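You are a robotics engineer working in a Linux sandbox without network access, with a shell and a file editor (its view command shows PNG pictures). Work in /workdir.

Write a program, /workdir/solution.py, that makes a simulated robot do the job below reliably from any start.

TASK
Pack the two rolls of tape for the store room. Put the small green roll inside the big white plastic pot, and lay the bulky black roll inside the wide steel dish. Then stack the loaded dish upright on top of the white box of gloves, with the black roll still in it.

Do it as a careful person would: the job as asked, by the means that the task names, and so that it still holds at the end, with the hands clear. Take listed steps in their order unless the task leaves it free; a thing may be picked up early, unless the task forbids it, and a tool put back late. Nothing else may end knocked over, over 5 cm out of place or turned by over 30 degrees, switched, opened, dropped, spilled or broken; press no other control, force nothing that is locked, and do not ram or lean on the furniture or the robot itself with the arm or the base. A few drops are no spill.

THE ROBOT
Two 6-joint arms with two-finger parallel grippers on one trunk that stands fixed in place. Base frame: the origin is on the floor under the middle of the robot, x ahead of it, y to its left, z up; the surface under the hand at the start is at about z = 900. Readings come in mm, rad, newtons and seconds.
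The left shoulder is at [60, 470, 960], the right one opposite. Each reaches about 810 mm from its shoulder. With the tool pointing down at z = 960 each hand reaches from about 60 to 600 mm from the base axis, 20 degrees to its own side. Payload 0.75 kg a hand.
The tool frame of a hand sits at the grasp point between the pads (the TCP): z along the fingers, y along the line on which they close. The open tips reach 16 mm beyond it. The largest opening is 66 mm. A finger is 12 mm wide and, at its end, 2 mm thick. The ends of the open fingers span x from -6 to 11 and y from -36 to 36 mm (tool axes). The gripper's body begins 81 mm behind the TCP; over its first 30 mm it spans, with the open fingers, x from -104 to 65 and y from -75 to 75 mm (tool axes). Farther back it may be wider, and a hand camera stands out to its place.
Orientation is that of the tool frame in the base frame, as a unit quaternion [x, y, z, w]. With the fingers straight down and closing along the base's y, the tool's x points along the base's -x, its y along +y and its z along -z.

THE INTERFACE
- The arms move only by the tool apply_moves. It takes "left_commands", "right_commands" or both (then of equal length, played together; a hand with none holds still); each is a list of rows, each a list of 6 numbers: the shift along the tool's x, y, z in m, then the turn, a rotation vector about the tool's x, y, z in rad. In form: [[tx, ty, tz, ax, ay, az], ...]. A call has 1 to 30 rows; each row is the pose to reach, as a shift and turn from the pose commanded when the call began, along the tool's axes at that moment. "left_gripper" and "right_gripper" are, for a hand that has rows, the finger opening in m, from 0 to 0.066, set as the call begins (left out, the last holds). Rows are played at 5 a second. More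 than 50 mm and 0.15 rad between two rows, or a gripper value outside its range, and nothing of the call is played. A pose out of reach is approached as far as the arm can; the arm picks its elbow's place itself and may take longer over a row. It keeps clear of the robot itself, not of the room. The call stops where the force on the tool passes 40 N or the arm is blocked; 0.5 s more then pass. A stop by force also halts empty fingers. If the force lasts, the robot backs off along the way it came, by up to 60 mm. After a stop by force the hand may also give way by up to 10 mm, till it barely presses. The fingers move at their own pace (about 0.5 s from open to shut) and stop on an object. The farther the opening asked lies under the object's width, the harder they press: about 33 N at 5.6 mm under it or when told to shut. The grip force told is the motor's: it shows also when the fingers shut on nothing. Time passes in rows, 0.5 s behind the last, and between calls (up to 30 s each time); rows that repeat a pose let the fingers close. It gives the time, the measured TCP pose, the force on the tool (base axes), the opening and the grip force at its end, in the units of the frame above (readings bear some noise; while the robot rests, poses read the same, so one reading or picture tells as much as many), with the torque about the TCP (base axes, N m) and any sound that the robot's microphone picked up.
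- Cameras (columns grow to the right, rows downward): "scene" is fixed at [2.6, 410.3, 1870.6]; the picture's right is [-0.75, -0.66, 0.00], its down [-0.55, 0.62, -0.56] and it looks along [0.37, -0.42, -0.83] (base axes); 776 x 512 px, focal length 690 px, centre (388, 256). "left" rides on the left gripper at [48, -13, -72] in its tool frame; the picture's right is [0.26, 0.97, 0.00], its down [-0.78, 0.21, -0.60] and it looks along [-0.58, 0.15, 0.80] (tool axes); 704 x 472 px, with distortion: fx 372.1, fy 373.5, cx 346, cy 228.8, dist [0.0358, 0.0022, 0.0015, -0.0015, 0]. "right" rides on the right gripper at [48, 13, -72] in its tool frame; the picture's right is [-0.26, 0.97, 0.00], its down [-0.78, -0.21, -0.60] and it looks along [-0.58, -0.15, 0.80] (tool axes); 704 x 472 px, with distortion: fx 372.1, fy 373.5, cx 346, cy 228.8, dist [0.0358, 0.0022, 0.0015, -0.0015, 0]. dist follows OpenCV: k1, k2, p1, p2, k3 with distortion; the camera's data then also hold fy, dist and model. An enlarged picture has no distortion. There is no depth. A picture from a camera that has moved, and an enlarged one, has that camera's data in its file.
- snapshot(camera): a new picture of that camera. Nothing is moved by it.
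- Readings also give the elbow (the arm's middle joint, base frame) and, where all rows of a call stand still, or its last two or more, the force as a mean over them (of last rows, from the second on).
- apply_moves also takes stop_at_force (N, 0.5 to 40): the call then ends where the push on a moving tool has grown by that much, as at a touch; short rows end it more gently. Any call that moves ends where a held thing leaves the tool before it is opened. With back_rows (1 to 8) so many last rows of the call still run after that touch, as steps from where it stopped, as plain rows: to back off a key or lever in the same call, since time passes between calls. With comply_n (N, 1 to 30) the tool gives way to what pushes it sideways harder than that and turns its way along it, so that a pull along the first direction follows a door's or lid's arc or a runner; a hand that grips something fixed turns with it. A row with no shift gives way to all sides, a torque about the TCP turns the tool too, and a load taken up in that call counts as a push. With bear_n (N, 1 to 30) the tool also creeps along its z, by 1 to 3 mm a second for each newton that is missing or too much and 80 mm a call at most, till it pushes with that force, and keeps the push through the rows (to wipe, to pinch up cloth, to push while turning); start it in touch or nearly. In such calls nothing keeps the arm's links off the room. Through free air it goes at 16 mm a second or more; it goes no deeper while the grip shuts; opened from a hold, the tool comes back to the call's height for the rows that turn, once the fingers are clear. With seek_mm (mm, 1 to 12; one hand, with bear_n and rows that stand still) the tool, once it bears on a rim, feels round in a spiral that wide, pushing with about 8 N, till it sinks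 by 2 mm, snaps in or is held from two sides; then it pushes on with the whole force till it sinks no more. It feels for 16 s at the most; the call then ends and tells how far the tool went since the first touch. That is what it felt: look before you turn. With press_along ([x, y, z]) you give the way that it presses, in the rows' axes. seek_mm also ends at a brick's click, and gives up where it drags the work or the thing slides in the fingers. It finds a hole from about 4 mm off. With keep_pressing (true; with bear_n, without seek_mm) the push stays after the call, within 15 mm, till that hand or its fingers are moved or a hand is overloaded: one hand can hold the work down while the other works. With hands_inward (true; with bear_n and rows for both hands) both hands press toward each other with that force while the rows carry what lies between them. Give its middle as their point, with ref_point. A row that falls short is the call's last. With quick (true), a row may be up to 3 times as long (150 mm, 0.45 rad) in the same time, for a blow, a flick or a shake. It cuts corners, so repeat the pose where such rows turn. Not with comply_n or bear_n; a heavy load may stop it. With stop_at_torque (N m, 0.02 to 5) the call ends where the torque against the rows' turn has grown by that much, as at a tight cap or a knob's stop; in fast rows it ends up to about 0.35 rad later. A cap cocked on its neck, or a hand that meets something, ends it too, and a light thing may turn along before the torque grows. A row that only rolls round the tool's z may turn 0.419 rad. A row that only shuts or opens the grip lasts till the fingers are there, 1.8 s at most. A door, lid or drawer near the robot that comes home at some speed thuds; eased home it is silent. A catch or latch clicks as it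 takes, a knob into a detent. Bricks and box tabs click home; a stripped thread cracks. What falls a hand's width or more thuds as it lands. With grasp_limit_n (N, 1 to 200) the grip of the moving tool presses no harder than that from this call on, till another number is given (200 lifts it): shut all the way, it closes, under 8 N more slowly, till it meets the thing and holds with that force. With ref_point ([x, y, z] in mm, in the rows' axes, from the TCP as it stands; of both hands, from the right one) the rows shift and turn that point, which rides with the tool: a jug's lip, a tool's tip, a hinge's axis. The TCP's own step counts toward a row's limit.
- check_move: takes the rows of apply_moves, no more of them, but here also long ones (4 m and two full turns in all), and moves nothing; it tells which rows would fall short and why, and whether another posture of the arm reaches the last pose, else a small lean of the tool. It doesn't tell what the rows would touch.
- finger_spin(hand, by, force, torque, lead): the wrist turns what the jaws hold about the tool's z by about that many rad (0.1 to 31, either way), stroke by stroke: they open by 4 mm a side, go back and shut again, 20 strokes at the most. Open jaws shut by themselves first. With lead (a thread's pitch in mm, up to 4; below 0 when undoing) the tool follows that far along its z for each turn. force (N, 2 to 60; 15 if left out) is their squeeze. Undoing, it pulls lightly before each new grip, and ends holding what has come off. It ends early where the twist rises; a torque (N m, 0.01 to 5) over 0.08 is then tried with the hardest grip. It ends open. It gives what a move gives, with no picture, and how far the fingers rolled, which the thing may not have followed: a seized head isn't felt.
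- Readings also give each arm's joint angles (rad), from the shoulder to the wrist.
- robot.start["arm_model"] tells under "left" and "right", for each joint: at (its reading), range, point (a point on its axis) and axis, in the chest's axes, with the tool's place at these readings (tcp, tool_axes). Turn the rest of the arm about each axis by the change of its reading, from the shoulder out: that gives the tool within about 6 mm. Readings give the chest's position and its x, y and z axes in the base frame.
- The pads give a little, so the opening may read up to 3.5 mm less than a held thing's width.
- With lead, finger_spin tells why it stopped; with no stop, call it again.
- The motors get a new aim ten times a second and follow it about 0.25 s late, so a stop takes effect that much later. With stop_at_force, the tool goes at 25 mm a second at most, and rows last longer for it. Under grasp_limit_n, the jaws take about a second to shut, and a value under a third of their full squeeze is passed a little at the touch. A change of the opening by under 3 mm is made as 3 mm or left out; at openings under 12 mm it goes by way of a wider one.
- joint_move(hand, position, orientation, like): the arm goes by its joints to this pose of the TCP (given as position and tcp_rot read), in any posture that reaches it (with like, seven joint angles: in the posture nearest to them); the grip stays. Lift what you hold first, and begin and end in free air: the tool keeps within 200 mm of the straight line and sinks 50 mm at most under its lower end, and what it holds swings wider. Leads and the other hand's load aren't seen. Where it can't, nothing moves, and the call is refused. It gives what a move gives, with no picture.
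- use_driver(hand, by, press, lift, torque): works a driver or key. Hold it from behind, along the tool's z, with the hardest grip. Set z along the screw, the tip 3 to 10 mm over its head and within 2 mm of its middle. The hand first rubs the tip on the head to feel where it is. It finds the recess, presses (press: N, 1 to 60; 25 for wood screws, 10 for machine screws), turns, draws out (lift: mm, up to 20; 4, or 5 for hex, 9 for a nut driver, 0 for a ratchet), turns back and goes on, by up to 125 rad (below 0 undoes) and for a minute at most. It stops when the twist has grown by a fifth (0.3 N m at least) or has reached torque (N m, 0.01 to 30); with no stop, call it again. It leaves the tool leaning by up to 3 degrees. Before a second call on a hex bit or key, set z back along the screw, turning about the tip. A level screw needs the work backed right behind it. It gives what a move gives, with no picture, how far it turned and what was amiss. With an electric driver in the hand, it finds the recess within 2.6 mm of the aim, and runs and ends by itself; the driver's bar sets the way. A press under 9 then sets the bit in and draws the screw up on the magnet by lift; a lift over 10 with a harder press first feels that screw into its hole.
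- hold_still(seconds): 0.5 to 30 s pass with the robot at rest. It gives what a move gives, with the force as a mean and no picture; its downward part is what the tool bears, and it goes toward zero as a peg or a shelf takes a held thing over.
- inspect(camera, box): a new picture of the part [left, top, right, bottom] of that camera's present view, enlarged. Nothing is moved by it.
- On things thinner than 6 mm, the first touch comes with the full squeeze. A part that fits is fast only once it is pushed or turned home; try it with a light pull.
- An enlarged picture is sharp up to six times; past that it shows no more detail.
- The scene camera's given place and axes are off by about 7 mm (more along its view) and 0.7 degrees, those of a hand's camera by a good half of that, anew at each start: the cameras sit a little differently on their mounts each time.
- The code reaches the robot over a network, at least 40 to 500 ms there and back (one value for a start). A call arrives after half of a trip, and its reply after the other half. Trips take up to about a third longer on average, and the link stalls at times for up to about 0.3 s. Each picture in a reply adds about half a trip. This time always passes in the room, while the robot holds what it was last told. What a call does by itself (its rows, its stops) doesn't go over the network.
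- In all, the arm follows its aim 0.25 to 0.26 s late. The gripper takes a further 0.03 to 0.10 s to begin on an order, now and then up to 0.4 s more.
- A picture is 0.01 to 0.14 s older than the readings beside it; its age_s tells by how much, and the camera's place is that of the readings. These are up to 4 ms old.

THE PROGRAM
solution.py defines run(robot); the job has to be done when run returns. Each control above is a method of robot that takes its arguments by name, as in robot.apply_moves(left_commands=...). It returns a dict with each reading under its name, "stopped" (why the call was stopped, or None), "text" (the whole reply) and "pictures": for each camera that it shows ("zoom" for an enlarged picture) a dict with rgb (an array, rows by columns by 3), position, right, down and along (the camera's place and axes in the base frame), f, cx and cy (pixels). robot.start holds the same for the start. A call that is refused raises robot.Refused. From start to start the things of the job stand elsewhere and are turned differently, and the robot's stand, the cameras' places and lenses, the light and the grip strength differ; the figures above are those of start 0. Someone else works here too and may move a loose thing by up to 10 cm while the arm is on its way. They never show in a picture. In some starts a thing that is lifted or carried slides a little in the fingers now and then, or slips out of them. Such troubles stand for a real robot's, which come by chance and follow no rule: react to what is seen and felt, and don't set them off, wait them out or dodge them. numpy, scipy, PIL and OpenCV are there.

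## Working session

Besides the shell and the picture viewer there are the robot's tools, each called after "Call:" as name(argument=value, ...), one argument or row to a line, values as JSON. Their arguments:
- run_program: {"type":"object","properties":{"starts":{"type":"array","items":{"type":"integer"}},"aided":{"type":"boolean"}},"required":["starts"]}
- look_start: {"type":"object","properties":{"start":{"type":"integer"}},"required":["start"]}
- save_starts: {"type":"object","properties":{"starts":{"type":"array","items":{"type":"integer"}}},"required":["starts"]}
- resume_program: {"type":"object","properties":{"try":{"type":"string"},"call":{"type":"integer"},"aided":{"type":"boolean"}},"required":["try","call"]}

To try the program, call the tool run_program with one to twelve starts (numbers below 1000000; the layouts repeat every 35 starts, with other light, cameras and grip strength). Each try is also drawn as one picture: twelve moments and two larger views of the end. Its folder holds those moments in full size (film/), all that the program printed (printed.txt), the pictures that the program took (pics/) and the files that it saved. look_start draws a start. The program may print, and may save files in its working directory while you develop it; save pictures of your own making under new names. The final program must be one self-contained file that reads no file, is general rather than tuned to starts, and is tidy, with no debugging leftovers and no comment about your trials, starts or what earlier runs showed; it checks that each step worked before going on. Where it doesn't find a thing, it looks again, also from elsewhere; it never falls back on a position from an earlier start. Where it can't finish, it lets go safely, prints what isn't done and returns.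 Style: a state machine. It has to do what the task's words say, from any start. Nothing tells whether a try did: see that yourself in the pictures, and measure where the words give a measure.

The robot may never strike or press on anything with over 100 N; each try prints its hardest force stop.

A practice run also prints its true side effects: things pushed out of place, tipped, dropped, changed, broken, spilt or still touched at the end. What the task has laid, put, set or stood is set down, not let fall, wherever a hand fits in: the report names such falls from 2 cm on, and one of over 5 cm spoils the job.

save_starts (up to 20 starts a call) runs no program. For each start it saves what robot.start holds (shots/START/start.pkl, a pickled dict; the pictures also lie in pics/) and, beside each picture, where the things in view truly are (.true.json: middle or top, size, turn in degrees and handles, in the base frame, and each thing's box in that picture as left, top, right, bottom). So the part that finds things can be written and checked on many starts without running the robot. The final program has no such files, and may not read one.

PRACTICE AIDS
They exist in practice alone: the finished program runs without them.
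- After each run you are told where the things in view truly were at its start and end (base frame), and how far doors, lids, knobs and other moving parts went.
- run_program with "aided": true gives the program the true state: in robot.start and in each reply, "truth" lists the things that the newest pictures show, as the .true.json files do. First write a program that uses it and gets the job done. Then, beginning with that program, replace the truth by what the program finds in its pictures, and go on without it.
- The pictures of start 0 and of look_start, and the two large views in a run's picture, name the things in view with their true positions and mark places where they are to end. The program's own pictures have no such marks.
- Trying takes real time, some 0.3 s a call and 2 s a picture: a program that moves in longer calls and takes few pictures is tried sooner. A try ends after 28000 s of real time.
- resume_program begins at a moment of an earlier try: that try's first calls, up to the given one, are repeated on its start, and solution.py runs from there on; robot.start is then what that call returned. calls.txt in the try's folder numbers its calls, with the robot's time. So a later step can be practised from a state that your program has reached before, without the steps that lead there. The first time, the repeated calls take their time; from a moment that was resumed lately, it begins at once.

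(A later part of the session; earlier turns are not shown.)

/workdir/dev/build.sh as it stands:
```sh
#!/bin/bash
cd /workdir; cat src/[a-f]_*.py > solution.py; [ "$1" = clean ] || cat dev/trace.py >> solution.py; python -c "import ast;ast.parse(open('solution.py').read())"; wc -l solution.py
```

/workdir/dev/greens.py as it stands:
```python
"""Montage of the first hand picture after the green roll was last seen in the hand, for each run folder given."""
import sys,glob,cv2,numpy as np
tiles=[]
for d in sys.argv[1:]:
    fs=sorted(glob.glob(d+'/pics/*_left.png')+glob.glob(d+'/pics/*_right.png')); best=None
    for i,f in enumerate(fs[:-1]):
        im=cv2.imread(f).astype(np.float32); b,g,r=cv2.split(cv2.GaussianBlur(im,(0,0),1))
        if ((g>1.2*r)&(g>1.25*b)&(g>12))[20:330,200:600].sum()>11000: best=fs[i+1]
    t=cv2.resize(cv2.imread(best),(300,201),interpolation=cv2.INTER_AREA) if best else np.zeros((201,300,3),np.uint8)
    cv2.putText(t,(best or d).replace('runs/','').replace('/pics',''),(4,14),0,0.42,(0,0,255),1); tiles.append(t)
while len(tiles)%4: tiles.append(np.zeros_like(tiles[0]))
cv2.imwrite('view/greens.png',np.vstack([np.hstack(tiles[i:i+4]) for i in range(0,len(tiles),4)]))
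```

```bash
cd /workdir && cat src/e_plan.py
```

```text
# ----------------------------------------------------------------------------------- errands

AZIMUTHS = range(0, 360, 15)
PITCHES = (0, -12, 12, -24, 24, -36, 36, -46, 46)


@dataclass(frozen=True)
class Stance:
    """Where on a round wall the hand stands, which finger is outside, and how it leans along the wall.

    Once the thing is held, its place in the tool frame tells how the hand has to stand.
    """
    azimuth: float
    side: int
    pitch: float
    held: Place = None


@dataclass(frozen=True)
class Grip:
    """A pinch on the wall of a round thing, with one finger inside and one outside."""
    radius: float
    height: float
    depth: float
    flare: float
    slope: float
    wall: float
    entry_gap: float
    release_gap: float
    shallowing: float = 0.0

    def shallows(self, stance):
        """How much less deep a leaning finger goes, since its broad side would wedge in a narrow bore."""
        return min(self.shallowing * max(stance.pitch, -0.3 * stance.pitch), 10)

    def rotation(self, stance):
        outward, flare = heading(stance.azimuth), np.radians(self.flare)
        along = -np.cos(flare) * UP - np.sin(flare) * outward
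        across = stance.side * (np.cos(flare) * outward - np.sin(flare) * UP)
        upright = Rot.from_matrix(np.column_stack([np.cross(across, along), across, along]))
        return upright * Rot.from_euler("y", stance.pitch, degrees=True)

    def back(self, stance):
        """The direction in which the fingers slide off the wall."""
        return unit(UP + np.tan(np.radians(self.slope)) * heading(stance.azimuth))

    def pose(self, place, stance, off=0.0):
        tilt = turn_onto(UP, place.up)
        rotation = tilt * self.rotation(stance)
        if stance.held:
            rotation = turn_onto(rotation.apply(stance.held.up), place.up) * rotation
            return Pose(place.foot - rotation.apply(stance.held.foot), rotation)
        pinch = self.radius * heading(stance.azimuth) + self.height * UP
        pinch += (off + self.shallows(stance)) * self.back(stance)
        return Pose(place.foot + tilt.apply(pinch) - rotation.apply(TIP - self.depth / 2 * UP), rotation)

    def holds(self, gap):
        return 0.5 * self.wall < gap < self.wall + 9


class Errand:
    """Taking a thing to a target and leaving it there.

    The landmark is what the hand looks at first.  The leeway is how far from its noted place the
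    loaded hand may see the target.  The descent lists the heights over the final pose that the
    hand feels its way through.
    """
    may_lean, speed, weight = False, 18.0, 0.0

    def stances(self, picked):
        return [replace(picked, azimuth=azimuth) for azimuth in AZIMUTHS]

    def pose(self, arm, target, stance, height):
        return self.grip.pose(Place(target.foot + (self.rest + height) * UP, UP), stance)

    def drawback(self, arm, target, stance):
        return 0.0

    def way_out(self, arm, target, stance):
        return [arm.pose.moved(self.grip.back(stance) * (self.grip.depth + 30))]

    def roll_cost(self, degrees):
        return 0.03 * abs(degrees) + (0.0 if self.may_lean else 0.8) * max(abs(degrees) - 90, 0)

    def spots(self, origin, picked):
        """The drawback, the place and the stance for each way of setting the thing down where it came from."""
        shifts = [np.zeros(3)] + [r * s for r in (40, 80) for s in SPOKES[::9] if origin.foot[2] < BENCH_Z + 30]
        stances = [replace(picked, azimuth=picked.azimuth + turn) for turn in AZIMUTHS[::2]]
        return [(0.5 * np.linalg.norm(shift), Place(origin.foot + shift, UP), stance)
                for shift in shifts for stance in stances]

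    def picked_at(self, bench, place):
        """Make use of the close look that the hand has had at the thing."""

    def arrived(self, touched, left):
        return touched and left < self.early

    def left_at(self, bench, place):
        """Note where the carried things should be after they were let go."""
        for shape in self.carried:
            bench.places[shape] = place if shape is self.thing else place.moved(DISH.floor * UP)

    def delivered(self, bench):
        self.left_at(bench, Place(bench.places[self.target].foot + self.rest * UP, UP))


class GreenIntoPot(Errand):
    """The hand goes in till its body is just over the rim, which is as deep as it fits."""
    words = "putting the green roll inside the pot"
    thing, target, carried, landmark = GREEN, POT, (GREEN,), GREEN
    may_lean, leeway = True, 45
    grip = Grip(radius=24.2, height=12.5, depth=13, flare=0, slope=0, wall=13.4, entry_gap=38, release_gap=21)
    hover, descent, early = 125, (112, 102, 92, 82, 60, 40, 24, 14, 8, 4, 0), 12

    def stances(self, picked):
        return [replace(picked, azimuth=azimuth, pitch=pitch)
                for azimuth in AZIMUTHS for pitch in (0, -7, 7, -14, 14, -22, 22)]

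    def pose(self, arm, target, stance, height):
        rotation = self.grip.rotation(stance)
        depth = rotation.apply(np.vstack([RAIL, CAMERA_BLOCK]))[:, 2].min()
        level = target.foot[2] + POT.height + 1.5 - depth + height
        middle = np.array([TIP[0], -9.0 * stance.side, np.interp(height, (0, 100), (-15, 12))])

        def centred(rotation):
            return Pose(np.append((target.foot - rotation.apply(middle))[:2], level), rotation)

        return centred(arm.within_reach(centred(rotation)).rotation if height else rotation)

    def drawback(self, arm, target, stance):
        """A leaning hand cannot go as deep as an upright one."""
        return 1.5 * (self.pose(arm, target, stance, 0).position[2] - target.foot[2] - 60.5)

    def way_out(self, arm, target, stance):
        return [self.pose(arm, target, stance, height) for height in (20, 50, 85, self.hover)]

    def picked_at(self, bench, place):
        """The roll tells how high the bench is to this hand."""
        bench.places[POT] = bench.places[POT].standing_at(np.clip(place.foot[2], BENCH_Z - 5, BENCH_Z + 8))

    def arrived(self, touched, left):
        return left < self.early

    def delivered(self, bench):
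        """The pot hides the roll from the scene camera, so its place is not noted."""

    def seems_done(self, bench):
        return False


class BlackIntoDish(Errand):
    """Towards the end of the arm's reach the roll is tipped a little, and lands on its near edge."""
    words = "laying the black roll inside the dish"
    thing, target, carried, landmark = BLACK, DISH, (BLACK,), DISH
    rest, weight, leeway = DISH.floor, 2.0, 16
    grip = Grip(radius=47.7, height=32.0, depth=32, flare=0, slope=0, wall=18.9, entry_gap=40, release_gap=28,
                shallowing=0.3)
    hover, descent, early = 66, (50, 40, 31, 25, 19, 14, 10, 7, 4, 1, -2, -5, -8, -11, -14), 17

    def _tip(self, arm, target, stance, height):
        slack = arm.slack(super().pose(arm, target, stance, max(height, 10)), most_roll=np.inf)
        return np.clip((19 - slack) / 1.3, 0, 20)

    def pose(self, arm, target, stance, height):
        tip = self._tip(arm, target, stance, height)
        foot = target.foot + (self.rest + height + BLACK.radius * np.sin(np.radians(tip))) * UP
        return self.grip.pose(Place(foot, arm.leaned(Rot.identity(), foot, tip).apply(UP)), stance)

    def drawback(self, arm, target, stance):
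        return 0.12 * self._tip(arm, target, stance, 0) ** 2

    def seems_done(self, bench):
        return bench.dish_loaded

    def is_done(self, bench):
        if not bench.dish_loaded:
            return False
        roll, dish = bench.places[BLACK], bench.places[DISH]
        return roll.tilt < 8 and np.linalg.norm(roll.foot - dish.at(DISH.floor)) < 11


class DishOntoBox(Errand):
    """The hand flares out more than the wall does, which makes up for the sag of the loaded dish.

    The load tends to pry the fingers apart, so they reach down almost to the floor of the dish.
    """
    words = "stacking the loaded dish on the box of gloves"
    thing, target, carried, landmark = DISH, BOX, (DISH, BLACK), BOX
    rest, weight, speed, leeway = BOX.height, 4.5, 14.0, 26
    grip = Grip(radius=68.7, height=28.4, depth=29, flare=26, slope=23, wall=2.4, entry_gap=14, release_gap=15)
    hover, descent, early = 42, (33, 26, 20, 15, 11, 8, 5, 2, -1, -4, -7, -10, -13, -16, -19, -22), 21

    def pose(self, arm, target, stance, height):
        """The dish lands on its far side first, and at the end of the arm's reach it goes a little nearer."""
        strain = np.clip((18 - arm.slack(super().pose(arm, target, stance, self.hover))) / 7, 0, 1)
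        corner = np.sign(target.rotation.inv().apply(arm.shoulder - target.foot)) * (20, 6, 0)
        pose = super().pose(arm, target.moved(strain * target.rotation.apply(corner)), stance, height)
        dip = np.interp(height, (15, self.hover), (5, 0)) * np.cross(heading(stance.azimuth), UP)
        return Pose(pose.position, Rot.from_rotvec(dip, degrees=True) * pose.rotation)

    def picked_at(self, bench, place):
        """A picture tells the height of the box only roughly, but it stands on the bench."""
        box = bench.places[BOX]
        bench.places[BOX] = box.standing_at(np.clip(box.foot[2], BENCH_Z - 4, BENCH_Z + 4))

    def seems_done(self, bench):
        return bench.on_box(bench.places[DISH])

    def is_done(self, bench):
        return bench.dish_loaded and bench.places[DISH].tilt < 6 and bench.on_box(bench.places[DISH], 42, 24, 15)


class PotAside(Errand):
    """A pot that leaves the hand no room at a thing is set back where it first stood, or a little beside that.

    This is done only once, and without turning the pot.
    """
    words = "setting the pot aside"
    thing, target, carried = POT, POT, (POT,)
    rest, weight, hover = 0.0, 1.0, 45
    grip = Grip(radius=60.3, height=118.0, depth=24, flare=3.5, slope=3.5, wall=2.0, entry_gap=26, release_gap=16)

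    def __init__(self):
        self.crowded = self.home = None

    def may_free(self, bench, shape):
        self.crowded = bench.places[shape].foot
        return (self.home is None and POT in bench.places
                and apart(bench.places[POT].foot, self.crowded) < POT.radius + shape.radius + 57)

    def stances(self, picked):
        return [picked]

    def picked_at(self, bench, place):
        shift = (bench.first_seen.get(POT, place).foot - place.foot) * (1, 1, 0)
        self.home = place.foot + shift * (np.linalg.norm(shift) > 25)

    def spots(self, origin, picked):
        feet = [self.home + distance * spoke for distance in (0, 18, 35) for spoke in SPOKES[::6]]
        return [(3 * max(190 - apart(foot, self.crowded), 0) + apart(foot, self.home), Place(foot, UP), picked)
                for foot in feet]


# ---------------------------------------------------------------------------------- planning

CRAMPED, IMPOSSIBLE = 110.0, 1000.0
SIGHT = unit(np.array([-0.32, 0.0, 0.95]))


def cheapest(options):
    return min(options, key=lambda option: option[0])


class Planner:
    """Chooses poses and routes of one arm by their cost in reach and in room."""

    def __init__(self, bench, arm):
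        self.bench, self.arm = bench, arm

    def strain(self, pose):
        slack = self.arm.slack(pose)
        return 0.11 * np.clip(25 - slack, 0, 40) ** 2 + 0.7 * np.clip(16 - slack, 0, 16) ** 2 + IMPOSSIBLE * (slack < 0)

    def cost(self, poses, points, known):
        total = 0.0
        for pose in poses:
            outline = pose.to_base(points)
            clear = min(room(outline, known).min(), pose.to_base(BODY)[:, 2].min() - BENCH_Z)
            nearby = self.bench.clutter[apart(self.bench.clutter, pose.position) < 200]
            total += (self.strain(pose) + 0.06 * max(30 - clear, 0) ** 2 + IMPOSSIBLE * (clear < 0)
                      + 0.12 * max(20 - room(outline, self.bench.glass).min(), 0) ** 2
                      + 0.15 * np.maximum(20 - room(outline, nearby), 0).sum())
        return total

    def placings(self, errand, picked, load=np.zeros((0, 3))):
        """The cost, the stance and the hand's roll for each way of leaving a thing that was picked in a stance."""
        target = self.bench.places[errand.target]
        points = np.vstack([hand_points(errand.grip.release_gap), load])
        known = self.bench.columns(without=(errand.target, errand.thing, BLACK))

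        def option(stance):
            low = errand.pose(self.arm, target, stance, 0)
            if self.arm.slack(low) < 0:
                return 3 * IMPOSSIBLE, stance, 0.0
            high = errand.pose(self.arm, target, stance, errand.hover)
            cost = self.cost([low, high], points, known) + errand.drawback(self.arm, target, stance)
            return cost, stance, self.arm.roll(low)

        return [option(stance) for stance in errand.stances(picked)]

    def placing(self, errand, picked, load):
        """The cost and the stance for leaving what the hand holds."""
        now = self.arm.roll(self.arm.pose)
        return cheapest((cost + errand.roll_cost(roll - now), stance)
                        for cost, stance, roll in self.placings(errand, picked, load))

    def picking(self, errand):
        """The cost of an errand, the stance for picking its thing and the stance for leaving it."""
        grip, place = errand.grip, self.bench.places[errand.thing]
        nested = errand.thing in (BLACK, DISH) and self.bench.dish_loaded
        known = self.bench.columns(without=(BLACK, DISH) if nested else (errand.thing,))
        narrow, wide = hand_points(grip.entry_gap), hand_points(OPEN)

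        def option(stance):
            low, hover = grip.pose(place, stance), grip.pose(place, stance, grip.depth + 30)
            if self.arm.slack(low) < 0:
                return 3 * IMPOSSIBLE, stance, 0.0
            higher = self.arm.within_reach(hover.moved(60 * UP))
            cost = self.cost([low], narrow, known) + self.cost([hover, higher], wide, known)
            likeness = sum(max(1 - low.turn_to(failed) / 50 - apart(low.position, failed.position) / 80, 0)
                           for failed in self.bench.failed_grasps)
            poor_view = max(-24 - stance.pitch, 0) * (stance.side == self.arm.side)
            cost += 0.012 * stance.pitch ** 2 + 2 * grip.shallows(stance) + 1.2 * poor_view + 50 * likeness
            return cost, stance, self.arm.roll(low)

        best = (np.inf, None, None)
        for pitch, side in product(PITCHES, (1, -1)):
            picks = [option(Stance(azimuth, side, pitch)) for azimuth in AZIMUTHS]
            price, stance, _ = cheapest(picks)
            if price < best[0]:
                pairs = product(picks, self.placings(errand, stance))
                best = cheapest([best, *((a[0] + b[0] + errand.roll_cost(b[2] - a[2]), a[1], b[1]) for a, b in pairs)])
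        return best

    def viewpoints(self, shape, like):
        """Poses from which the hand's camera has a clear view of a thing, first those turned like a given one."""
        top = self.bench.places[shape].at(shape.height)
        known = self.bench.columns(without=(BLACK, DISH, BOX) if shape in (BLACK, DISH, BOX) else (shape,))
        upright = turn_onto(like.apply(UP), -UP) * like

        def option(turn, lean):
            rotation = self.arm.leaned(yaw(turn) * upright, top, lean)
            sight = rotation.apply(SIGHT)
            pose = Pose(top - sight * max(175, (CRUISE_Z - top[2]) / max(-sight[2], 0.4)), rotation)
            ray = np.linspace(top, pose.to_base(self.arm.camera.origin), 12)[2:]
            return (self.cost([pose], BODY, known) + np.maximum(30 - room(ray, known), 0).max()
                    + 0.05 * abs(turn) + 0.15 * lean + 0.4 * max(angle_between(sight, -UP) - 20, 0)), pose

        options = [cheapest(option(turn, lean) for lean in range(0, 50, 8)) for turn in range(-135, 181, 45)]
        return [pose for cost, pose in sorted(options, key=lambda option: option[0]) if cost < IMPOSSIBLE]

    def glance(self, errand, hover, load, view, share):
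        """A pose near the hover from which a share of the target shows, in a view masked like the present one."""
        target, here = self.bench.places[errand.target], self.arm.pose
        outline = target.to_base(np.vstack([edge.points for edge in errand.target.edges(1000 * UP)]))
        points, known = np.vstack([hand_points(errand.grip.wall), load]), self.bench.columns()

        def option(shift):
            pose = hover.moved(shift)
            shown = view.sees(view.project(here.to_base(pose.to_tool(outline)))).mean()
            return 140 * max(share - shown, 0) + 0.1 * np.linalg.norm(shift) + self.cost([pose], points, known), pose

        asides = [np.zeros(3)] + [distance * s for distance in (25, 50, 75, 105) for s in SPOKES[::6]]
        return cheapest(option(aside + rise * UP) for aside in asides for rise in (0, 30))[1]

    def route(self, errand, goal, load, level):
        """Waypoints that take a load to a goal, as little above a level and as straight as there is room for."""
        start, points = self.arm.pose, np.vstack([hand_points(errand.grip.wall), load])
        known = self.bench.columns(without=(errand.thing,))
        middle = self.arm.between(start, goal, 2, errand.may_lean)[0]
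        aside = np.cross(UP, heading(bearing(goal.position - start.position)))

        def reachable(pose):
            return self.arm.within_reach(pose) if errand.may_lean else pose

        options = []
        for rise, detour, stay_high in product((0, 30, 60, 90, 120), (0, -70, 70, -140, 140), (False, True)):
            height = max(start.position[2], level) + rise
            bias = 0.25 * rise + 0.06 * abs(detour)
            if (stay_high and not rise) or (options and bias > min(option[0] for option in options)):
                continue
            waypoints = [reachable(p.at_height(height)) for p in (start, middle.moved(detour * aside), goal)]
            waypoints = waypoints[:3 if stay_high or height < goal.position[2] else 2] + [goal]
            poses = [p for a, b in zip([start] + waypoints, waypoints)
                     for p in self.arm.line(a, b, 25.0, 20.0, errand.may_lean)]
            options.append((0.3 * self.cost(poses, points, known) + bias, waypoints))
        cost, waypoints = cheapest(options)
        if cost > IMPOSSIBLE:
            raise Trouble(f"there is no free way for the {errand.thing.name}")
        return waypoints

    def free_spot(self, errand, origin, picked, load):
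        """A place at or near the origin where a load can be set down, and the stance for that."""
        points, known = np.vstack([hand_points(errand.grip.release_gap), load]), self.bench.columns()
        known, here = known[known[:, 3] > origin.foot[2] + 12], self.arm.pose

        def option(drawback, spot, stance):
            low, high = (errand.grip.pose(spot.moved(height * UP), stance) for height in (0, 45))
            way = [] if errand.may_lean else self.arm.between(here, high.raised_to(here.position[2]), 8, lean=False)
            effort = 0.3 * sum(map(self.strain, way)) + errand.roll_cost(self.arm.roll(low) - self.arm.roll(here))
            towards_edge = max(min(origin.foot[0], 320) - spot.foot[0], 0)
            return self.cost([low, high], points, known) + effort + drawback + 2 * towards_edge, spot, stance

        return cheapest(option(*way) for way in errand.spots(origin, picked))[1:]

    def parking(self):
        """A pose beside the work area where the arm hides least from the scene camera."""
        def option(swing):
            turn = yaw(self.arm.side * swing)
            pose = Pose(self.arm.shoulder + turn.apply([240.0, 0, 200]), turn * DOWN)
            return self.bench.hidden_by(self.arm, pose) + swing / 2000, pose

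        return cheapest(option(swing) for swing in (0, 40, 80, 110))[1]
```

```bash
cd /workdir && dev/build.sh clean && awk 'length>120' solution.py | head; python dev/unused.py | head -30; dev/build.sh
```

```text
2035 solution.py
never loaded: ['_', '__init__', 'abandon', 'carry', 'check', 'finish', 'pick', 'preview', 'put_back', 'recover', 'set_down']
patches unused args {'eye'}
patches unused args {'eye'}
patches unused args {'eye'}
patches unused args {'eye'}
pose unused args {'arm'}
drawback unused args {'target', 'arm', 'stance'}
way_out unused args {'target'}
picked_at unused args {'bench', 'place'}
arrived unused args {'touched'}
delivered unused args {'bench'}
seems_done unused args {'bench'}
picked_at unused args {'place'}
spots unused args {'origin'}
undefined: set()
2135 solution.py
```

Call:
run_program(
  starts=[7032,8767,10508,7019,7020,7027,7029,7033],
)

```text
start 7032: the program ran to its end; ended at 323 s after 174 calls; force stops 0; side effects: none; picture: runs/060_start7032/film.png
truly, at the start (base frame, mm): insulating tape middle [515.0, 291.0, 909.0], turned 73.0 degrees; waste water pot middle [445.0, 140.0, 965.0], turned -71.0 degrees; duct tape middle [415.0, -318.0, 924.0], turned -78.0 degrees; parts dish top [426.0, -112.0, 914.0], turned -100.0 degrees; steel parts dish middle [426.0, -112.0, 921.0], turned -100.0 degrees; box of nitrile gloves middle [640.0, -30.0, 933.0], turned -90.0 degrees; absolute filter middle [645.0, -460.0, 950.0], turned -86.0 degrees; weighing dish middle [630.0, 515.0, 912.0], turned -90.0 degrees; coarse filter middle [665.0, -555.0, 950.0], turned -99.0 degrees; spare jar middle [530.0, 750.0, 939.0], turned -90.0 degrees; clogged filter middle [670.0, -370.0, 950.0], turned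 -77.0 degrees; salt pot middle [670.0, 410.0, 930.0], turned -90.0 degrees; beaker middle [650.0, 300.0, 947.0], turned -90.0 degrees
truly, at the end (base frame, mm): insulating tape middle [464.0, 138.0, 913.0], turned 85.0 degrees; waste water pot middle [445.0, 140.0, 965.0], turned -70.0 degrees; duct tape middle [640.0, -42.0, 1004.0], turned -97.0 degrees; parts dish top [639.0, -39.0, 980.0], turned -128.0 degrees; steel parts dish middle [639.0, -39.0, 987.0], turned -128.0 degrees; box of nitrile gloves middle [640.0, -30.0, 933.0], turned -90.0 degrees; absolute filter middle [645.0, -460.0, 950.0], turned -86.0 degrees; weighing dish middle [630.0, 515.0, 912.0], turned -90.0 degrees; coarse filter middle [665.0, -555.0, 950.0], turned -99.0 degrees; spare jar middle [530.0, 750.0, 939.0], turned -90.0 degrees; clogged filter middle [670.0, -370.0, 950.0], turned -77.0 degrees
truly, parts that move: generator switch turns from -12 (shut) to 12 (open) degrees: -12 at the start, -12 to -12 on the way, -12 at the end; top drawer slides from 0 (shut) to 475 (open) mm: 0 at the start, 0 to 0 on the way, 0 at the end; fan switch turns from -12 (shut) to 12 (open) degrees: -12 at the start, -12 to -12 on the way, -12 at the end; fan speed dial turns from -120 (shut) to 120 (open) degrees: -120 at the start, -120 to -120 on the way, -120 at the end; second drawer slides from 0 (shut) to 475 (open) mm: 0 at the start, 0 to 0 on the way, 0 at the end; generator head turns from 0 (shut) to 100 (open) degrees: -0 at the start, -0 to -0 on the way, -0 at the end
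While putting the green roll inside the pot: the green roll is no longer under the hand.
All done.

start 8767: the program ran to its end; ended at 369 s after 202 calls; force stops 0; side effects: none; picture: runs/060_start8767/film.png
truly, at the start (base frame, mm): insulating tape middle [609.0, 269.0, 909.0], turned 137.0 degrees; waste water pot middle [444.0, 296.0, 965.0], turned 101.0 degrees; duct tape middle [399.0, -287.0, 924.0], turned -123.0 degrees; parts dish top [357.0, -63.0, 914.0], turned 37.0 degrees; steel parts dish middle [357.0, -63.0, 921.0], turned 37.0 degrees; box of nitrile gloves middle [590.0, 70.0, 933.0], turned -90.0 degrees; coarse filter middle [615.0, -455.0, 950.0], turned -99.0 degrees; absolute filter middle [595.0, -360.0, 950.0], turned -86.0 degrees; beaker middle [600.0, 400.0, 947.0], turned -90.0 degrees; salt pot middle [620.0, 510.0, 930.0], turned -90.0 degrees; weighing dish middle [580.0, 615.0, 912.0], turned -90.0 degrees; clogged filter middle [620.0, -270.0, 950.0], turned -77.0 degrees
truly, at the end (base frame, mm): insulating tape middle [450.0, 313.0, 913.0], turned 118.0 degrees; waste water pot middle [444.0, 296.0, 965.0], turned 101.0 degrees; duct tape middle [586.0, 75.0, 1004.0], turned -52.0 degrees; parts dish top [583.0, 72.0, 980.0], turned 63.0 degrees; steel parts dish middle [583.0, 72.0, 987.0], turned 63.0 degrees; box of nitrile gloves middle [586.0, 72.0, 933.0], turned -90.0 degrees; coarse filter middle [615.0, -455.0, 950.0], turned -99.0 degrees; absolute filter middle [595.0, -360.0, 950.0], turned -86.0 degrees; clogged filter middle [620.0, -270.0, 950.0], turned -77.0 degrees
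truly, parts that move: generator switch turns from -12 (shut) to 12 (open) degrees: -12 at the start, -12 to -12 on the way, -12 at the end; generator head turns from 0 (shut) to 100 (open) degrees: -0 at the start, -0 to -0 on the way, -0 at the end; top drawer slides from 0 (shut) to 475 (open) mm: 0 at the start, 0 to 0 on the way, 0 at the end; fan speed dial turns from -120 (shut) to 120 (open) degrees: -120 at the start, -120 to -120 on the way, -120 at the end; fan switch turns from -12 (shut) to 12 (open) degrees: -12 at the start, -12 to -12 on the way, -12 at the end; second drawer slides from 0 (shut) to 475 (open) mm: 0 at the start, 0 to 0 on the way, 0 at the end
While stacking the loaded dish on the box of gloves: the left arm was stopped: stopped in row 4 (left hand): the held thing left the tool; the commanded pose is now the measured one.
All done.

start 10508: the program ran to its end; ended at 360 s after 213 calls; force stops 0; side effects: none; picture: runs/060_start10508/film.png
truly, at the start (base frame, mm): insulating tape middle [613.0, 255.0, 909.0], turned 115.0 degrees; waste water pot middle [391.0, 271.0, 965.0], turned 44.0 degrees; duct tape middle [377.0, -301.0, 924.0], turned -14.0 degrees; parts dish top [416.0, 56.0, 914.0], turned 176.0 degrees; steel parts dish middle [416.0, 56.0, 921.0], turned 176.0 degrees; box of nitrile gloves middle [640.0, 70.0, 933.0], turned -90.0 degrees; absolute filter middle [645.0, -360.0, 950.0], turned -86.0 degrees; coarse filter middle [665.0, -455.0, 950.0], turned -99.0 degrees; spare jar middle [530.0, 850.0, 939.0], turned -90.0 degrees
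truly, at the end (base frame, mm): insulating tape middle [383.0, 282.0, 913.0], turned 110.0 degrees; waste water pot middle [388.0, 270.0, 965.0], turned 47.0 degrees; duct tape middle [626.0, 90.0, 1004.0], turned 12.0 degrees; parts dish top [627.0, 94.0, 980.0], turned 171.0 degrees; steel parts dish middle [627.0, 94.0, 987.0], turned 171.0 degrees; box of nitrile gloves middle [639.0, 71.0, 933.0], turned -90.0 degrees; beaker middle [650.0, 400.0, 947.0], turned -90.0 degrees; absolute filter middle [645.0, -360.0, 950.0], turned -86.0 degrees; coarse filter middle [665.0, -455.0, 950.0], turned -99.0 degrees; salt pot middle [670.0, 510.0, 930.0], turned -90.0 degrees; weighing dish middle [630.0, 615.0, 912.0], turned -90.0 degrees
truly, parts that move: generator switch turns from -12 (shut) to 12 (open) degrees: -12 at the start, -12 to -12 on the way, -12 at the end; cleaner spray trigger turns from 0 (shut) to 20 (open) degrees: -0 at the start, -0 to -0 on the way, -0 at the end; generator head turns from 0 (shut) to 100 (open) degrees: -0 at the start, -0 to -0 on the way, -0 at the end; top drawer slides from 0 (shut) to 475 (open) mm: 0 at the start, 0 to 0 on the way, 0 at the end; fan switch turns from -12 (shut) to 12 (open) degrees: -12 at the start, -12 to -12 on the way, -12 at the end; second drawer slides from 0 (shut) to 475 (open) mm: 0 at the start, 0 to 0 on the way, 0 at the end
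While putting the green roll inside the pot: the green roll is no longer under the hand.
All done.

start 7019: the program ran to its end; ended at 211 s after 158 calls; force stops 0; side effects: none; picture: runs/060_start7019/film.png
truly, at the start (base frame, mm): insulating tape middle [411.0, 249.0, 909.0], turned 148.0 degrees; waste water pot middle [355.0, 111.0, 965.0], turned 95.0 degrees; duct tape middle [319.0, -296.0, 924.0], turned -78.0 degrees; parts dish top [337.0, -90.0, 914.0], turned -84.0 degrees; steel parts dish middle [337.0, -90.0, 921.0], turned -84.0 degrees; box of nitrile gloves middle [540.0, -30.0, 933.0], turned -90.0 degrees; absolute filter middle [545.0, -460.0, 950.0], turned -86.0 degrees; weighing dish middle [530.0, 515.0, 912.0], turned -90.0 degrees; coarse filter middle [565.0, -555.0, 950.0], turned -99.0 degrees; clogged filter middle [570.0, -370.0, 950.0], turned -77.0 degrees; salt pot middle [570.0, 410.0, 930.0], turned -90.0 degrees; beaker middle [550.0, 300.0, 947.0], turned -90.0 degrees; spare jar middle [430.0, 750.0, 939.0], turned -90.0 degrees; memory card middle [530.0, -280.0, 902.0], turned -78.0 degrees; stirring spoon middle [590.0, 660.0, 907.0], turned -83.0 degrees
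truly, at the end (base frame, mm): insulating tape middle [344.0, 104.0, 913.0], turned 132.0 degrees; waste water pot middle [355.0, 112.0, 965.0], turned 96.0 degrees; duct tape middle [538.0, -32.0, 1004.0], turned -82.0 degrees; parts dish top [534.0, -30.0, 980.0], turned -99.0 degrees; steel parts dish middle [534.0, -30.0, 987.0], turned -99.0 degrees; box of nitrile gloves middle [539.0, -31.0, 933.0], turned -90.0 degrees; absolute filter middle [545.0, -460.0, 950.0], turned -86.0 degrees; coarse filter middle [565.0, -555.0, 950.0], turned -99.0 degrees; clogged filter middle [570.0, -370.0, 950.0], turned -77.0 degrees; memory card middle [530.0, -280.0, 902.0], turned -78.0 degrees; weighing dish middle [530.0, 515.0, 912.0], turned -90.0 degrees
truly, parts that move: lab oven heat dial turns from 0 (shut) to 270 (open) degrees: 0 at the start, 0 to 0 on the way, 0 at the end; generator switch turns from -12 (shut) to 12 (open) degrees: -12 at the start, -12 to -12 on the way, -12 at the end; top drawer slides from 0 (shut) to 475 (open) mm: 0 at the start, 0 to 0 on the way, 0 at the end; fan switch turns from -12 (shut) to 12 (open) degrees: -12 at the start, -12 to -12 on the way, -12 at the end; fan speed dial turns from -120 (shut) to 120 (open) degrees: -120 at the start, -120 to -120 on the way, -120 at the end; second drawer slides from 0 (shut) to 475 (open) mm: 0 at the start, 0 to 0 on the way, 0 at the end; generator head turns from 0 (shut) to 100 (open) degrees: -0 at the start, -0 to -0 on the way, -0 at the end
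All done.

start 7020: the program ran to its end; ended at 278 s after 183 calls; force stops 0; side effects: none; picture: runs/060_start7020/film.png
truly, at the start (base frame, mm): insulating tape middle [539.0, 259.0, 909.0], turned 163.0 degrees; waste water pot middle [278.0, 146.0, 965.0], turned -10.0 degrees; duct tape middle [374.0, -293.0, 924.0], turned -77.0 degrees; parts dish top [302.0, -57.0, 914.0], turned 174.0 degrees; steel parts dish middle [302.0, -57.0, 921.0], turned 174.0 degrees; box of nitrile gloves middle [515.0, 50.0, 933.0], turned 93.0 degrees; absolute filter middle [545.0, -410.0, 950.0], turned -86.0 degrees; coarse filter middle [565.0, -505.0, 950.0], turned -99.0 degrees; weighing dish middle [530.0, 565.0, 912.0], turned -90.0 degrees; beaker middle [550.0, 350.0, 947.0], turned -90.0 degrees; salt pot middle [570.0, 460.0, 930.0], turned -90.0 degrees; clogged filter middle [570.0, -320.0, 950.0], turned -77.0 degrees; spare jar middle [430.0, 800.0, 939.0], turned -90.0 degrees; memory card middle [530.0, -230.0, 902.0], turned -78.0 degrees; stirring spoon middle [590.0, 710.0, 907.0], turned -83.0 degrees
truly, at the end (base frame, mm): insulating tape middle [280.0, 134.0, 913.0], turned 137.0 degrees; waste water pot middle [278.0, 146.0, 965.0], turned -10.0 degrees; duct tape middle [517.0, 58.0, 1004.0], turned -59.0 degrees; parts dish top [513.0, 59.0, 980.0], turned 161.0 degrees; steel parts dish middle [513.0, 59.0, 987.0], turned 161.0 degrees; box of nitrile gloves middle [513.0, 52.0, 933.0], turned 93.0 degrees; absolute filter middle [545.0, -410.0, 950.0], turned -86.0 degrees; coarse filter middle [565.0, -505.0, 950.0], turned -99.0 degrees; weighing dish middle [530.0, 565.0, 912.0], turned -90.0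 degrees; beaker middle [550.0, 350.0, 947.0], turned -90.0 degrees; salt pot middle [570.0, 460.0, 930.0], turned -90.0 degrees; clogged filter middle [570.0, -320.0, 950.0], turned -77.0 degrees; memory card middle [530.0, -230.0, 902.0], turned -78.0 degrees; stirring spoon middle [590.0, 710.0, 907.0], turned -83.0 degrees
truly, parts that move: generator switch turns from -12 (shut) to 12 (open) degrees: -12 at the start, -12 to -12 on the way, -12 at the end; generator head turns from 0 (shut) to 100 (open) degrees: -0 at the start, -0 to -0 on the way, -0 at the end; cleaner spray trigger turns from 0 (shut) to 20 (open) degrees: -0 at the start, -0 to -0 on the way, -0 at the end; fan switch turns from -12 (shut) to 12 (open) degrees: -12 at the start, -12 to -12 on the way, -12 at the end; fan speed dial turns from -120 (shut) to 120 (open) degrees: -120 at the start, -120 to -120 on the way, -120 at the end; top drawer slides from 0 (shut) to 475 (open) mm: 0 at the start, 0 to 0 on the way, 0 at the end; second drawer slides from 0 (shut) to 475 (open) mm: 0 at the start, 0 to 0 on the way, 0 at the end
While laying the black roll inside the dish: the black roll is no longer under the hand.
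All done.

start 7027: the program ran to its end; ended at 257 s after 171 calls; force stops 0; side effects: none; picture: runs/060_start7027/film.png
truly, at the start (base frame, mm): insulating tape middle [434.0, 250.0, 909.0], turned 76.0 degrees; waste water pot middle [364.0, 64.0, 965.0], turned 32.0 degrees; duct tape middle [397.0, -344.0, 924.0], turned 38.0 degrees; parts dish top [298.0, -150.0, 914.0], turned 116.0 degrees; steel parts dish middle [298.0, -150.0, 921.0], turned 116.0 degrees; box of nitrile gloves middle [532.0, -57.0, 933.0], turned 89.0 degrees; weighing dish middle [530.0, 515.0, 912.0], turned -90.0 degrees; salt pot middle [570.0, 410.0, 930.0], turned -90.0 degrees; beaker middle [550.0, 300.0, 947.0], turned -90.0 degrees; spare jar middle [430.0, 750.0, 939.0], turned -90.0 degrees; memory card middle [530.0, -280.0, 902.0], turned -78.0 degrees; stirring spoon middle [590.0, 660.0, 907.0], turned -83.0 degrees; clogged filter middle [570.0, -370.0, 950.0], turned -77.0 degrees
truly, at the end (base frame, mm): insulating tape middle [379.0, 64.0, 913.0], turned 62.0 degrees; waste water pot middle [362.0, 65.0, 965.0], turned 33.0 degrees; duct tape middle [539.0, -58.0, 1004.0], turned 45.0 degrees; parts dish top [539.0, -58.0, 980.0], turned 99.0 degrees; steel parts dish middle [539.0, -58.0, 987.0], turned 99.0 degrees; box of nitrile gloves middle [530.0, -59.0, 933.0], turned 89.0 degrees; absolute filter middle [545.0, -460.0, 950.0], turned -86.0 degrees; coarse filter middle [565.0, -555.0, 950.0], turned -99.0 degrees; weighing dish middle [530.0, 515.0, 912.0], turned -90.0 degrees; clogged filter middle [570.0, -370.0, 950.0], turned -77.0 degrees; salt pot middle [570.0, 410.0, 930.0], turned -90.0 degrees; beaker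 middle [550.0, 300.0, 947.0], turned -90.0 degrees; memory card middle [530.0, -280.0, 902.0], turned -78.0 degrees
truly, parts that move: generator switch turns from -12 (shut) to 12 (open) degrees: -12 at the start, -12 to -12 on the way, -12 at the end; generator head turns from 0 (shut) to 100 (open) degrees: -0 at the start, -0 to -0 on the way, -0 at the end; fan speed dial turns from -120 (shut) to 120 (open) degrees: -120 at the start, -120 to -120 on the way, -120 at the end; fan switch turns from -12 (shut) to 12 (open) degrees: -12 at the start, -12 to -12 on the way, -12 at the end
All done.

start 7029: the program ran to its end; ended at 233 s after 168 calls; force stops 0; side effects: none; picture: runs/060_start7029/film.png
truly, at the start (base frame, mm): insulating tape middle [509.0, 252.0, 909.0], turned 24.0 degrees; waste water pot middle [346.0, 197.0, 965.0], turned 134.0 degrees; duct tape middle [394.0, -181.0, 924.0], turned -87.0 degrees; parts dish top [402.0, -6.0, 914.0], turned 175.0 degrees; steel parts dish middle [402.0, -6.0, 921.0], turned 175.0 degrees; box of nitrile gloves middle [568.0, 0.0, 933.0], turned -90.0 degrees; absolute filter middle [595.0, -360.0, 950.0], turned -86.0 degrees; coarse filter middle [615.0, -455.0, 950.0], turned -99.0 degrees; clogged filter middle [620.0, -270.0, 950.0], turned -77.0 degrees
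truly, at the end (base frame, mm): insulating tape middle [339.0, 184.0, 913.0], turned 8.0 degrees; waste water pot middle [346.0, 197.0, 965.0], turned 134.0 degrees; duct tape middle [556.0, -22.0, 1004.0], turned -70.0 degrees; parts dish top [552.0, -23.0, 980.0], turned 175.0 degrees; steel parts dish middle [552.0, -23.0, 987.0], turned 175.0 degrees; box of nitrile gloves middle [568.0, 1.0, 933.0], turned -90.0 degrees; coarse filter middle [615.0, -455.0, 950.0], turned -99.0 degrees; beaker middle [600.0, 400.0, 947.0], turned -90.0 degrees; absolute filter middle [595.0, -360.0, 950.0], turned -86.0 degrees; salt pot middle [620.0, 510.0, 930.0], turned -90.0 degrees; weighing dish middle [580.0, 615.0, 912.0], turned -90.0 degrees; clogged filter middle [620.0, -270.0, 950.0], turned -77.0 degrees
truly, parts that move: generator switch turns from -12 (shut) to 12 (open) degrees: -12 at the start, -12 to -12 on the way, -12 at the end; generator head turns from 0 (shut) to 100 (open) degrees: -0 at the start, -0 to -0 on the way, -0 at the end; top drawer slides from 0 (shut) to 475 (open) mm: 0 at the start, 0 to 0 on the way, 0 at the end; fan switch turns from -12 (shut) to 12 (open) degrees: -12 at the start, -12 to -12 on the way, -12 at the end; second drawer slides from 0 (shut) to 475 (open) mm: 0 at the start, 0 to 0 on the way, 0 at the end; fan speed dial turns from -120 (shut) to 120 (open) degrees: -120 at the start, -120 to -120 on the way, -120 at the end
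All done.

start 7033: the program ran to its end; ended at 349 s after 199 calls; force stops 0; side effects: none; picture: runs/060_start7033/film.png
truly, at the start (base frame, mm): insulating tape middle [480.0, 319.0, 909.0], turned 99.0 degrees; waste water pot middle [428.0, 196.0, 965.0], turned -13.0 degrees; duct tape middle [392.0, -236.0, 924.0], turned -159.0 degrees; parts dish top [395.0, 20.0, 914.0], turned -2.0 degrees; steel parts dish middle [395.0, 20.0, 921.0], turned -2.0 degrees; box of nitrile gloves middle [590.0, 70.0, 933.0], turned -90.0 degrees; absolute filter middle [595.0, -360.0, 950.0], turned -86.0 degrees; coarse filter middle [615.0, -455.0, 950.0], turned -99.0 degrees; clogged filter middle [620.0, -270.0, 950.0], turned -77.0 degrees
truly, at the end (base frame, mm): waste water pot middle [427.0, 197.0, 965.0], turned -13.0 degrees; duct tape middle [598.0, 80.0, 1004.0], turned -135.0 degrees; steel parts dish middle [594.0, 81.0, 987.0], turned 8.0 degrees; box of nitrile gloves middle [590.0, 70.0, 933.0], turned -90.0 degrees; coarse filter middle [615.0, -455.0, 950.0], turned -99.0 degrees; absolute filter middle [595.0, -360.0, 950.0], turned -86.0 degrees; clogged filter middle [620.0, -270.0, 950.0], turned -77.0 degrees
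truly, parts that move: generator switch turns from -12 (shut) to 12 (open) degrees: -12 at the start, -12 to -12 on the way, -12 at the end; cleaner spray trigger turns from 0 (shut) to 20 (open) degrees: -0 at the start, -0 to -0 on the way, -0 at the end; generator head turns from 0 (shut) to 100 (open) degrees: -0 at the start, -0 to -0 on the way, -0 at the end; top drawer slides from 0 (shut) to 475 (open) mm: 0 at the start, 0 to 0 on the way, 0 at the end; fan speed dial turns from -120 (shut) to 120 (open) degrees: -120 at the start, -120 to -120 on the way, -120 at the end; fan switch turns from -12 (shut) to 12 (open) degrees: -12 at the start, -12 to -12 on the way, -12 at the end; second drawer slides from 0 (shut) to 475 (open) mm: 0 at the start, 0 to 0 on the way, 0 at the end
While putting the green roll inside the pot: the green roll is no longer under the hand.
All done.
```

```bash
cd /workdir && python dev/greens.py runs/060_start7033 runs/059_start4208 runs/060_start7029 runs/060_start8767; grep -n -i -B14 -A22 "left the tool" runs/060_start8767/trace.txt | cut -c1-220 | head -90
```

```text
91-   shift [-3.5 -1.5  0. ]
92-[123] t222 PICK dish left 
93-   plan 9 Stance(azimuth=75, side=-1, pitch=24)
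94-   [125] hand black roll [342.9 -73.9 921.5] tilt2.2 q0.97 o0.97 s1.00 near [347.3 -65.5 915.5] 
95-   [125] confirm dish [345.5 -75.2 907.3] tilt2.0 q0.76 o0.76 s0.51 aim [342.5 -74.2 907.5] 8 
96-   plan 11 Stance(azimuth=150, side=1, pitch=24)
97-   [130] hand black roll [346.6 -70.3 919.2] tilt0.4 q1.00 o1.00 s0.55 near [348.2 -70.2 919.2] 
98-   [130] confirm dish [350.5 -70.8 905.3] tilt0.5 q0.84 o0.84 s0.30 aim [349.6 -71.3 905.2] 4 
99-   [134] last black roll [346.8 -70.7 919.6] tilt0.0 q1.00 o1.00 s0.32 d [-0.1  0.  -0.2]
100-   feel False 964:2.7/5 955:3.0/5 941:1.0/7 934:-1.6/6 xy [0.1 0.9]
101-   gap 5.4 grip 27 [292.8 -34.3 932.4]
102-   hold gap 4.5 [292.2 -34.1 984.6]  
103-[145] t263 CARRY dish left Stance(azimuth=150, side=1, pitch=24)
104-   glance [25.  43.3  0. ]
105:   STOP stopped in row 4 (left hand): the held thing left the tool; the commanded pose is now the measured one
106:While stacking the loaded dish on the box of gloves: the left arm was stopped: stopped in row 4 (left hand): the held thing left the tool; the commanded pose is now the measured one.
107-[148] t266 RECOVER dish left 
108-   gap 15.0 grip 0 [ 291.7  -33.4 1037.5]
109-[151] t273 SURVEY dish left 
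110-   scene black roll [351.  -57.8 914. ] tilt0.0 q0.95 o0.95 s1.00 
111-   glass [[597.7 393.   37.  995. ]] None
112-[154] t279 PREVIEW dish left 
113-   [157] hand box of gloves [591.5  70.4 902.5] tilt2.0 q0.91 o0.91 s0.73 near [583.7  65.7 902.7] 
114-   shift [-2.7 -0.2  0. ]
115-[158] t290 PICK dish left 
116-   plan 9 Stance(azimuth=75, side=-1, pitch=24)
117-   [160] hand black roll [345.9 -65.4 921.4] tilt2.1 q0.99 o0.99 s1.00 near [351.8 -56.5 914. ] 
118-   [160] confirm dish [341.5 -67.6 907.2] tilt1.9 q0.88 o0.88 s0.44 aim [345.6 -65.8 907.4] 8 
119-   plan 10 Stance(azimuth=150, side=1, pitch=24)
120-   [165] hand black roll [348.8 -60.9 919.6] tilt0.7 q1.00 o1.00 s0.63 near [350.9 -61.  919.4] 
121-   [165] confirm dish [345.7 -62.5 905.7] tilt0.8 q0.86 o0.86 s0.35 aim [344.7 -62.6 905.6] 4 
122-   [170] last black roll [349.7 -61.5 920. ] tilt0.1 q1.00 o1.00 s0.35 d [ 0.3  0.2 -0.7]
123-   feel False 964:6.0/6 956:-1.3/5 941:-2.1/6 935:0.1/7 xy [-0.4 -0.8]
124-   gap 3.5 grip 27 [289.2 -26.5 931.5]
125-   hold gap 3.5 [291.  -26.  969.7]  
126-[177] t328 CARRY dish left Stance(azimuth=150, side=1, pitch=24)
127-   glance [25.  43.3  0. ]
128-   stage [ 291.  -26. 1039.] err [ 1.9 -3.9  0.4] gap 3.5
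```

View /workdir/runs/060_start8767/film.png

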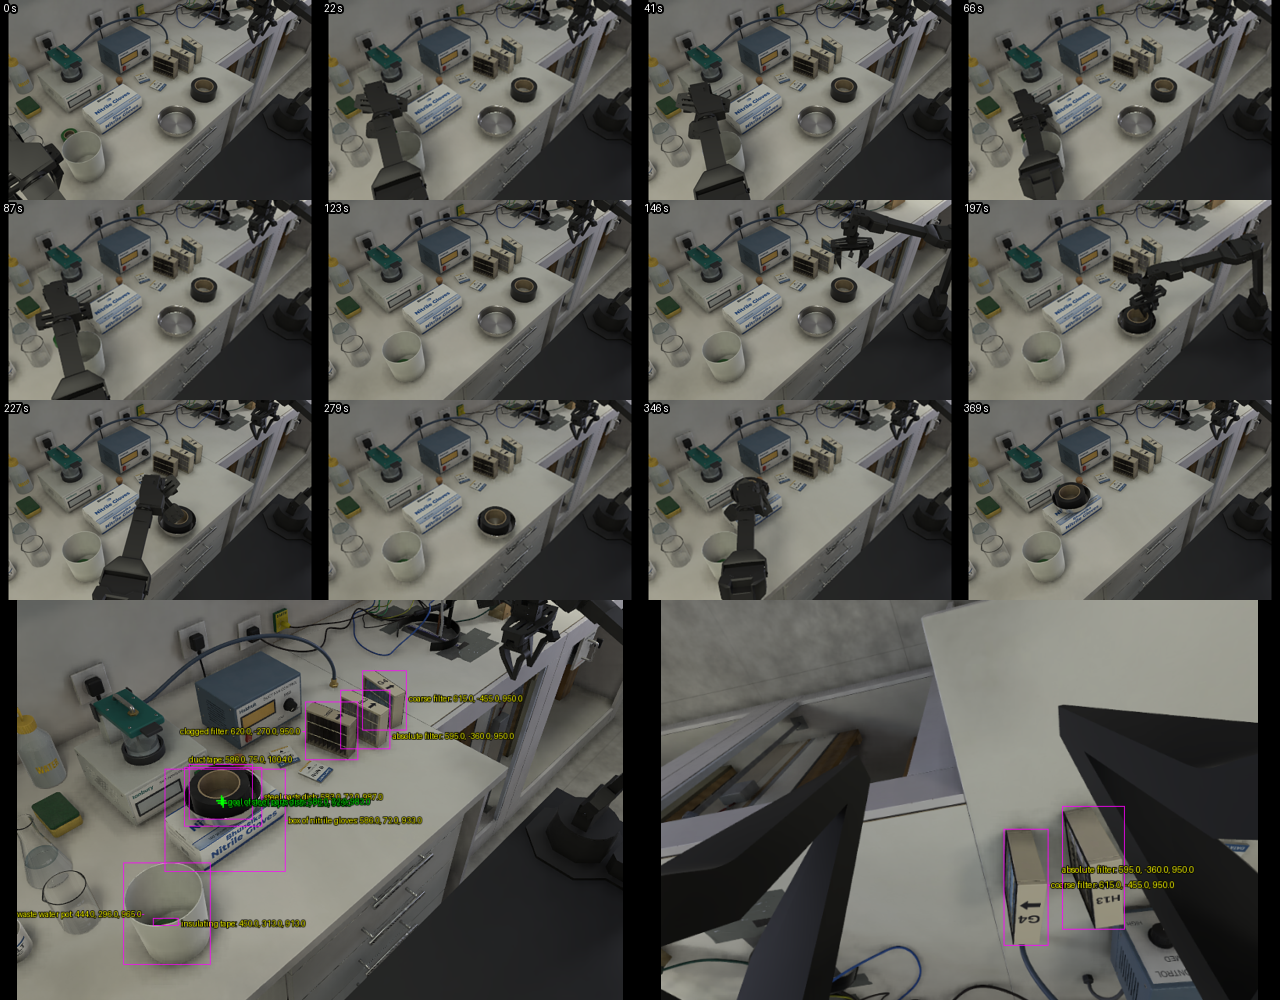

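View /workdir/view/greens.png

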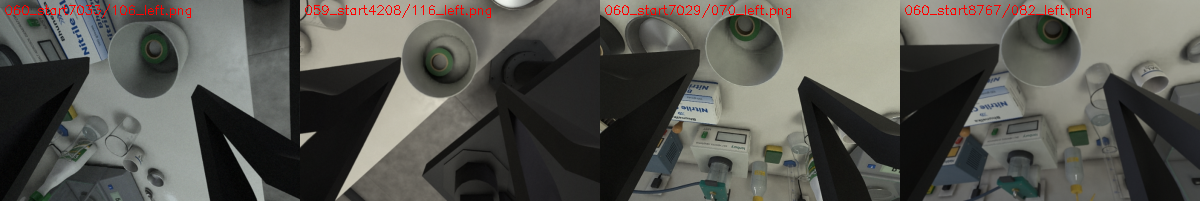

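```bash
cd /workdir && for d in runs/060_start*; do echo == $d; grep -E "stage|glance|STOP|While" $d/trace.txt | cut -c1-110 | awk '{ if ($1=="stage") { n++; z=$0; sub(/.*err \[/,"",z); sub(/\].*/,"",z); split(z,a," "); if (a[3]<mn) mn=a[3]; if (a[3]>mx) mx=a[3]; } else if ($1!="glance") print } END {print "stages",n,"z err min",mn,"max",mx}'; done
```

```text
== runs/060_start10508
While putting the green roll inside the pot: the green roll is no longer under the hand.
stages 24 z err min -26.3 max 29.1
== runs/060_start7019
stages 18 z err min -20.6 max 12.6
== runs/060_start7020
While laying the black roll inside the dish: the black roll is no longer under the hand.
stages 20 z err min -4.6 max 11.3
== runs/060_start7027
stages 20 z err min -4.8 max 8.3
== runs/060_start7029
stages 15 z err min -6.3 max 26.4
== runs/060_start7032
While putting the green roll inside the pot: the green roll is no longer under the hand.
stages 17 z err min -2.4 max 16.7
== runs/060_start7033
While putting the green roll inside the pot: the green roll is no longer under the hand.
stages 20 z err min -11.6 max 17.4
== runs/060_start8767
   STOP stopped in row 4 (left hand): the held thing left the tool; the commanded pose is now the measured one
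While stacking the loaded dish on the box of gloves: the left arm was stopped: stopped in row 4 (left hand): t
stages 21 z err min -20.7 max 14.2
```

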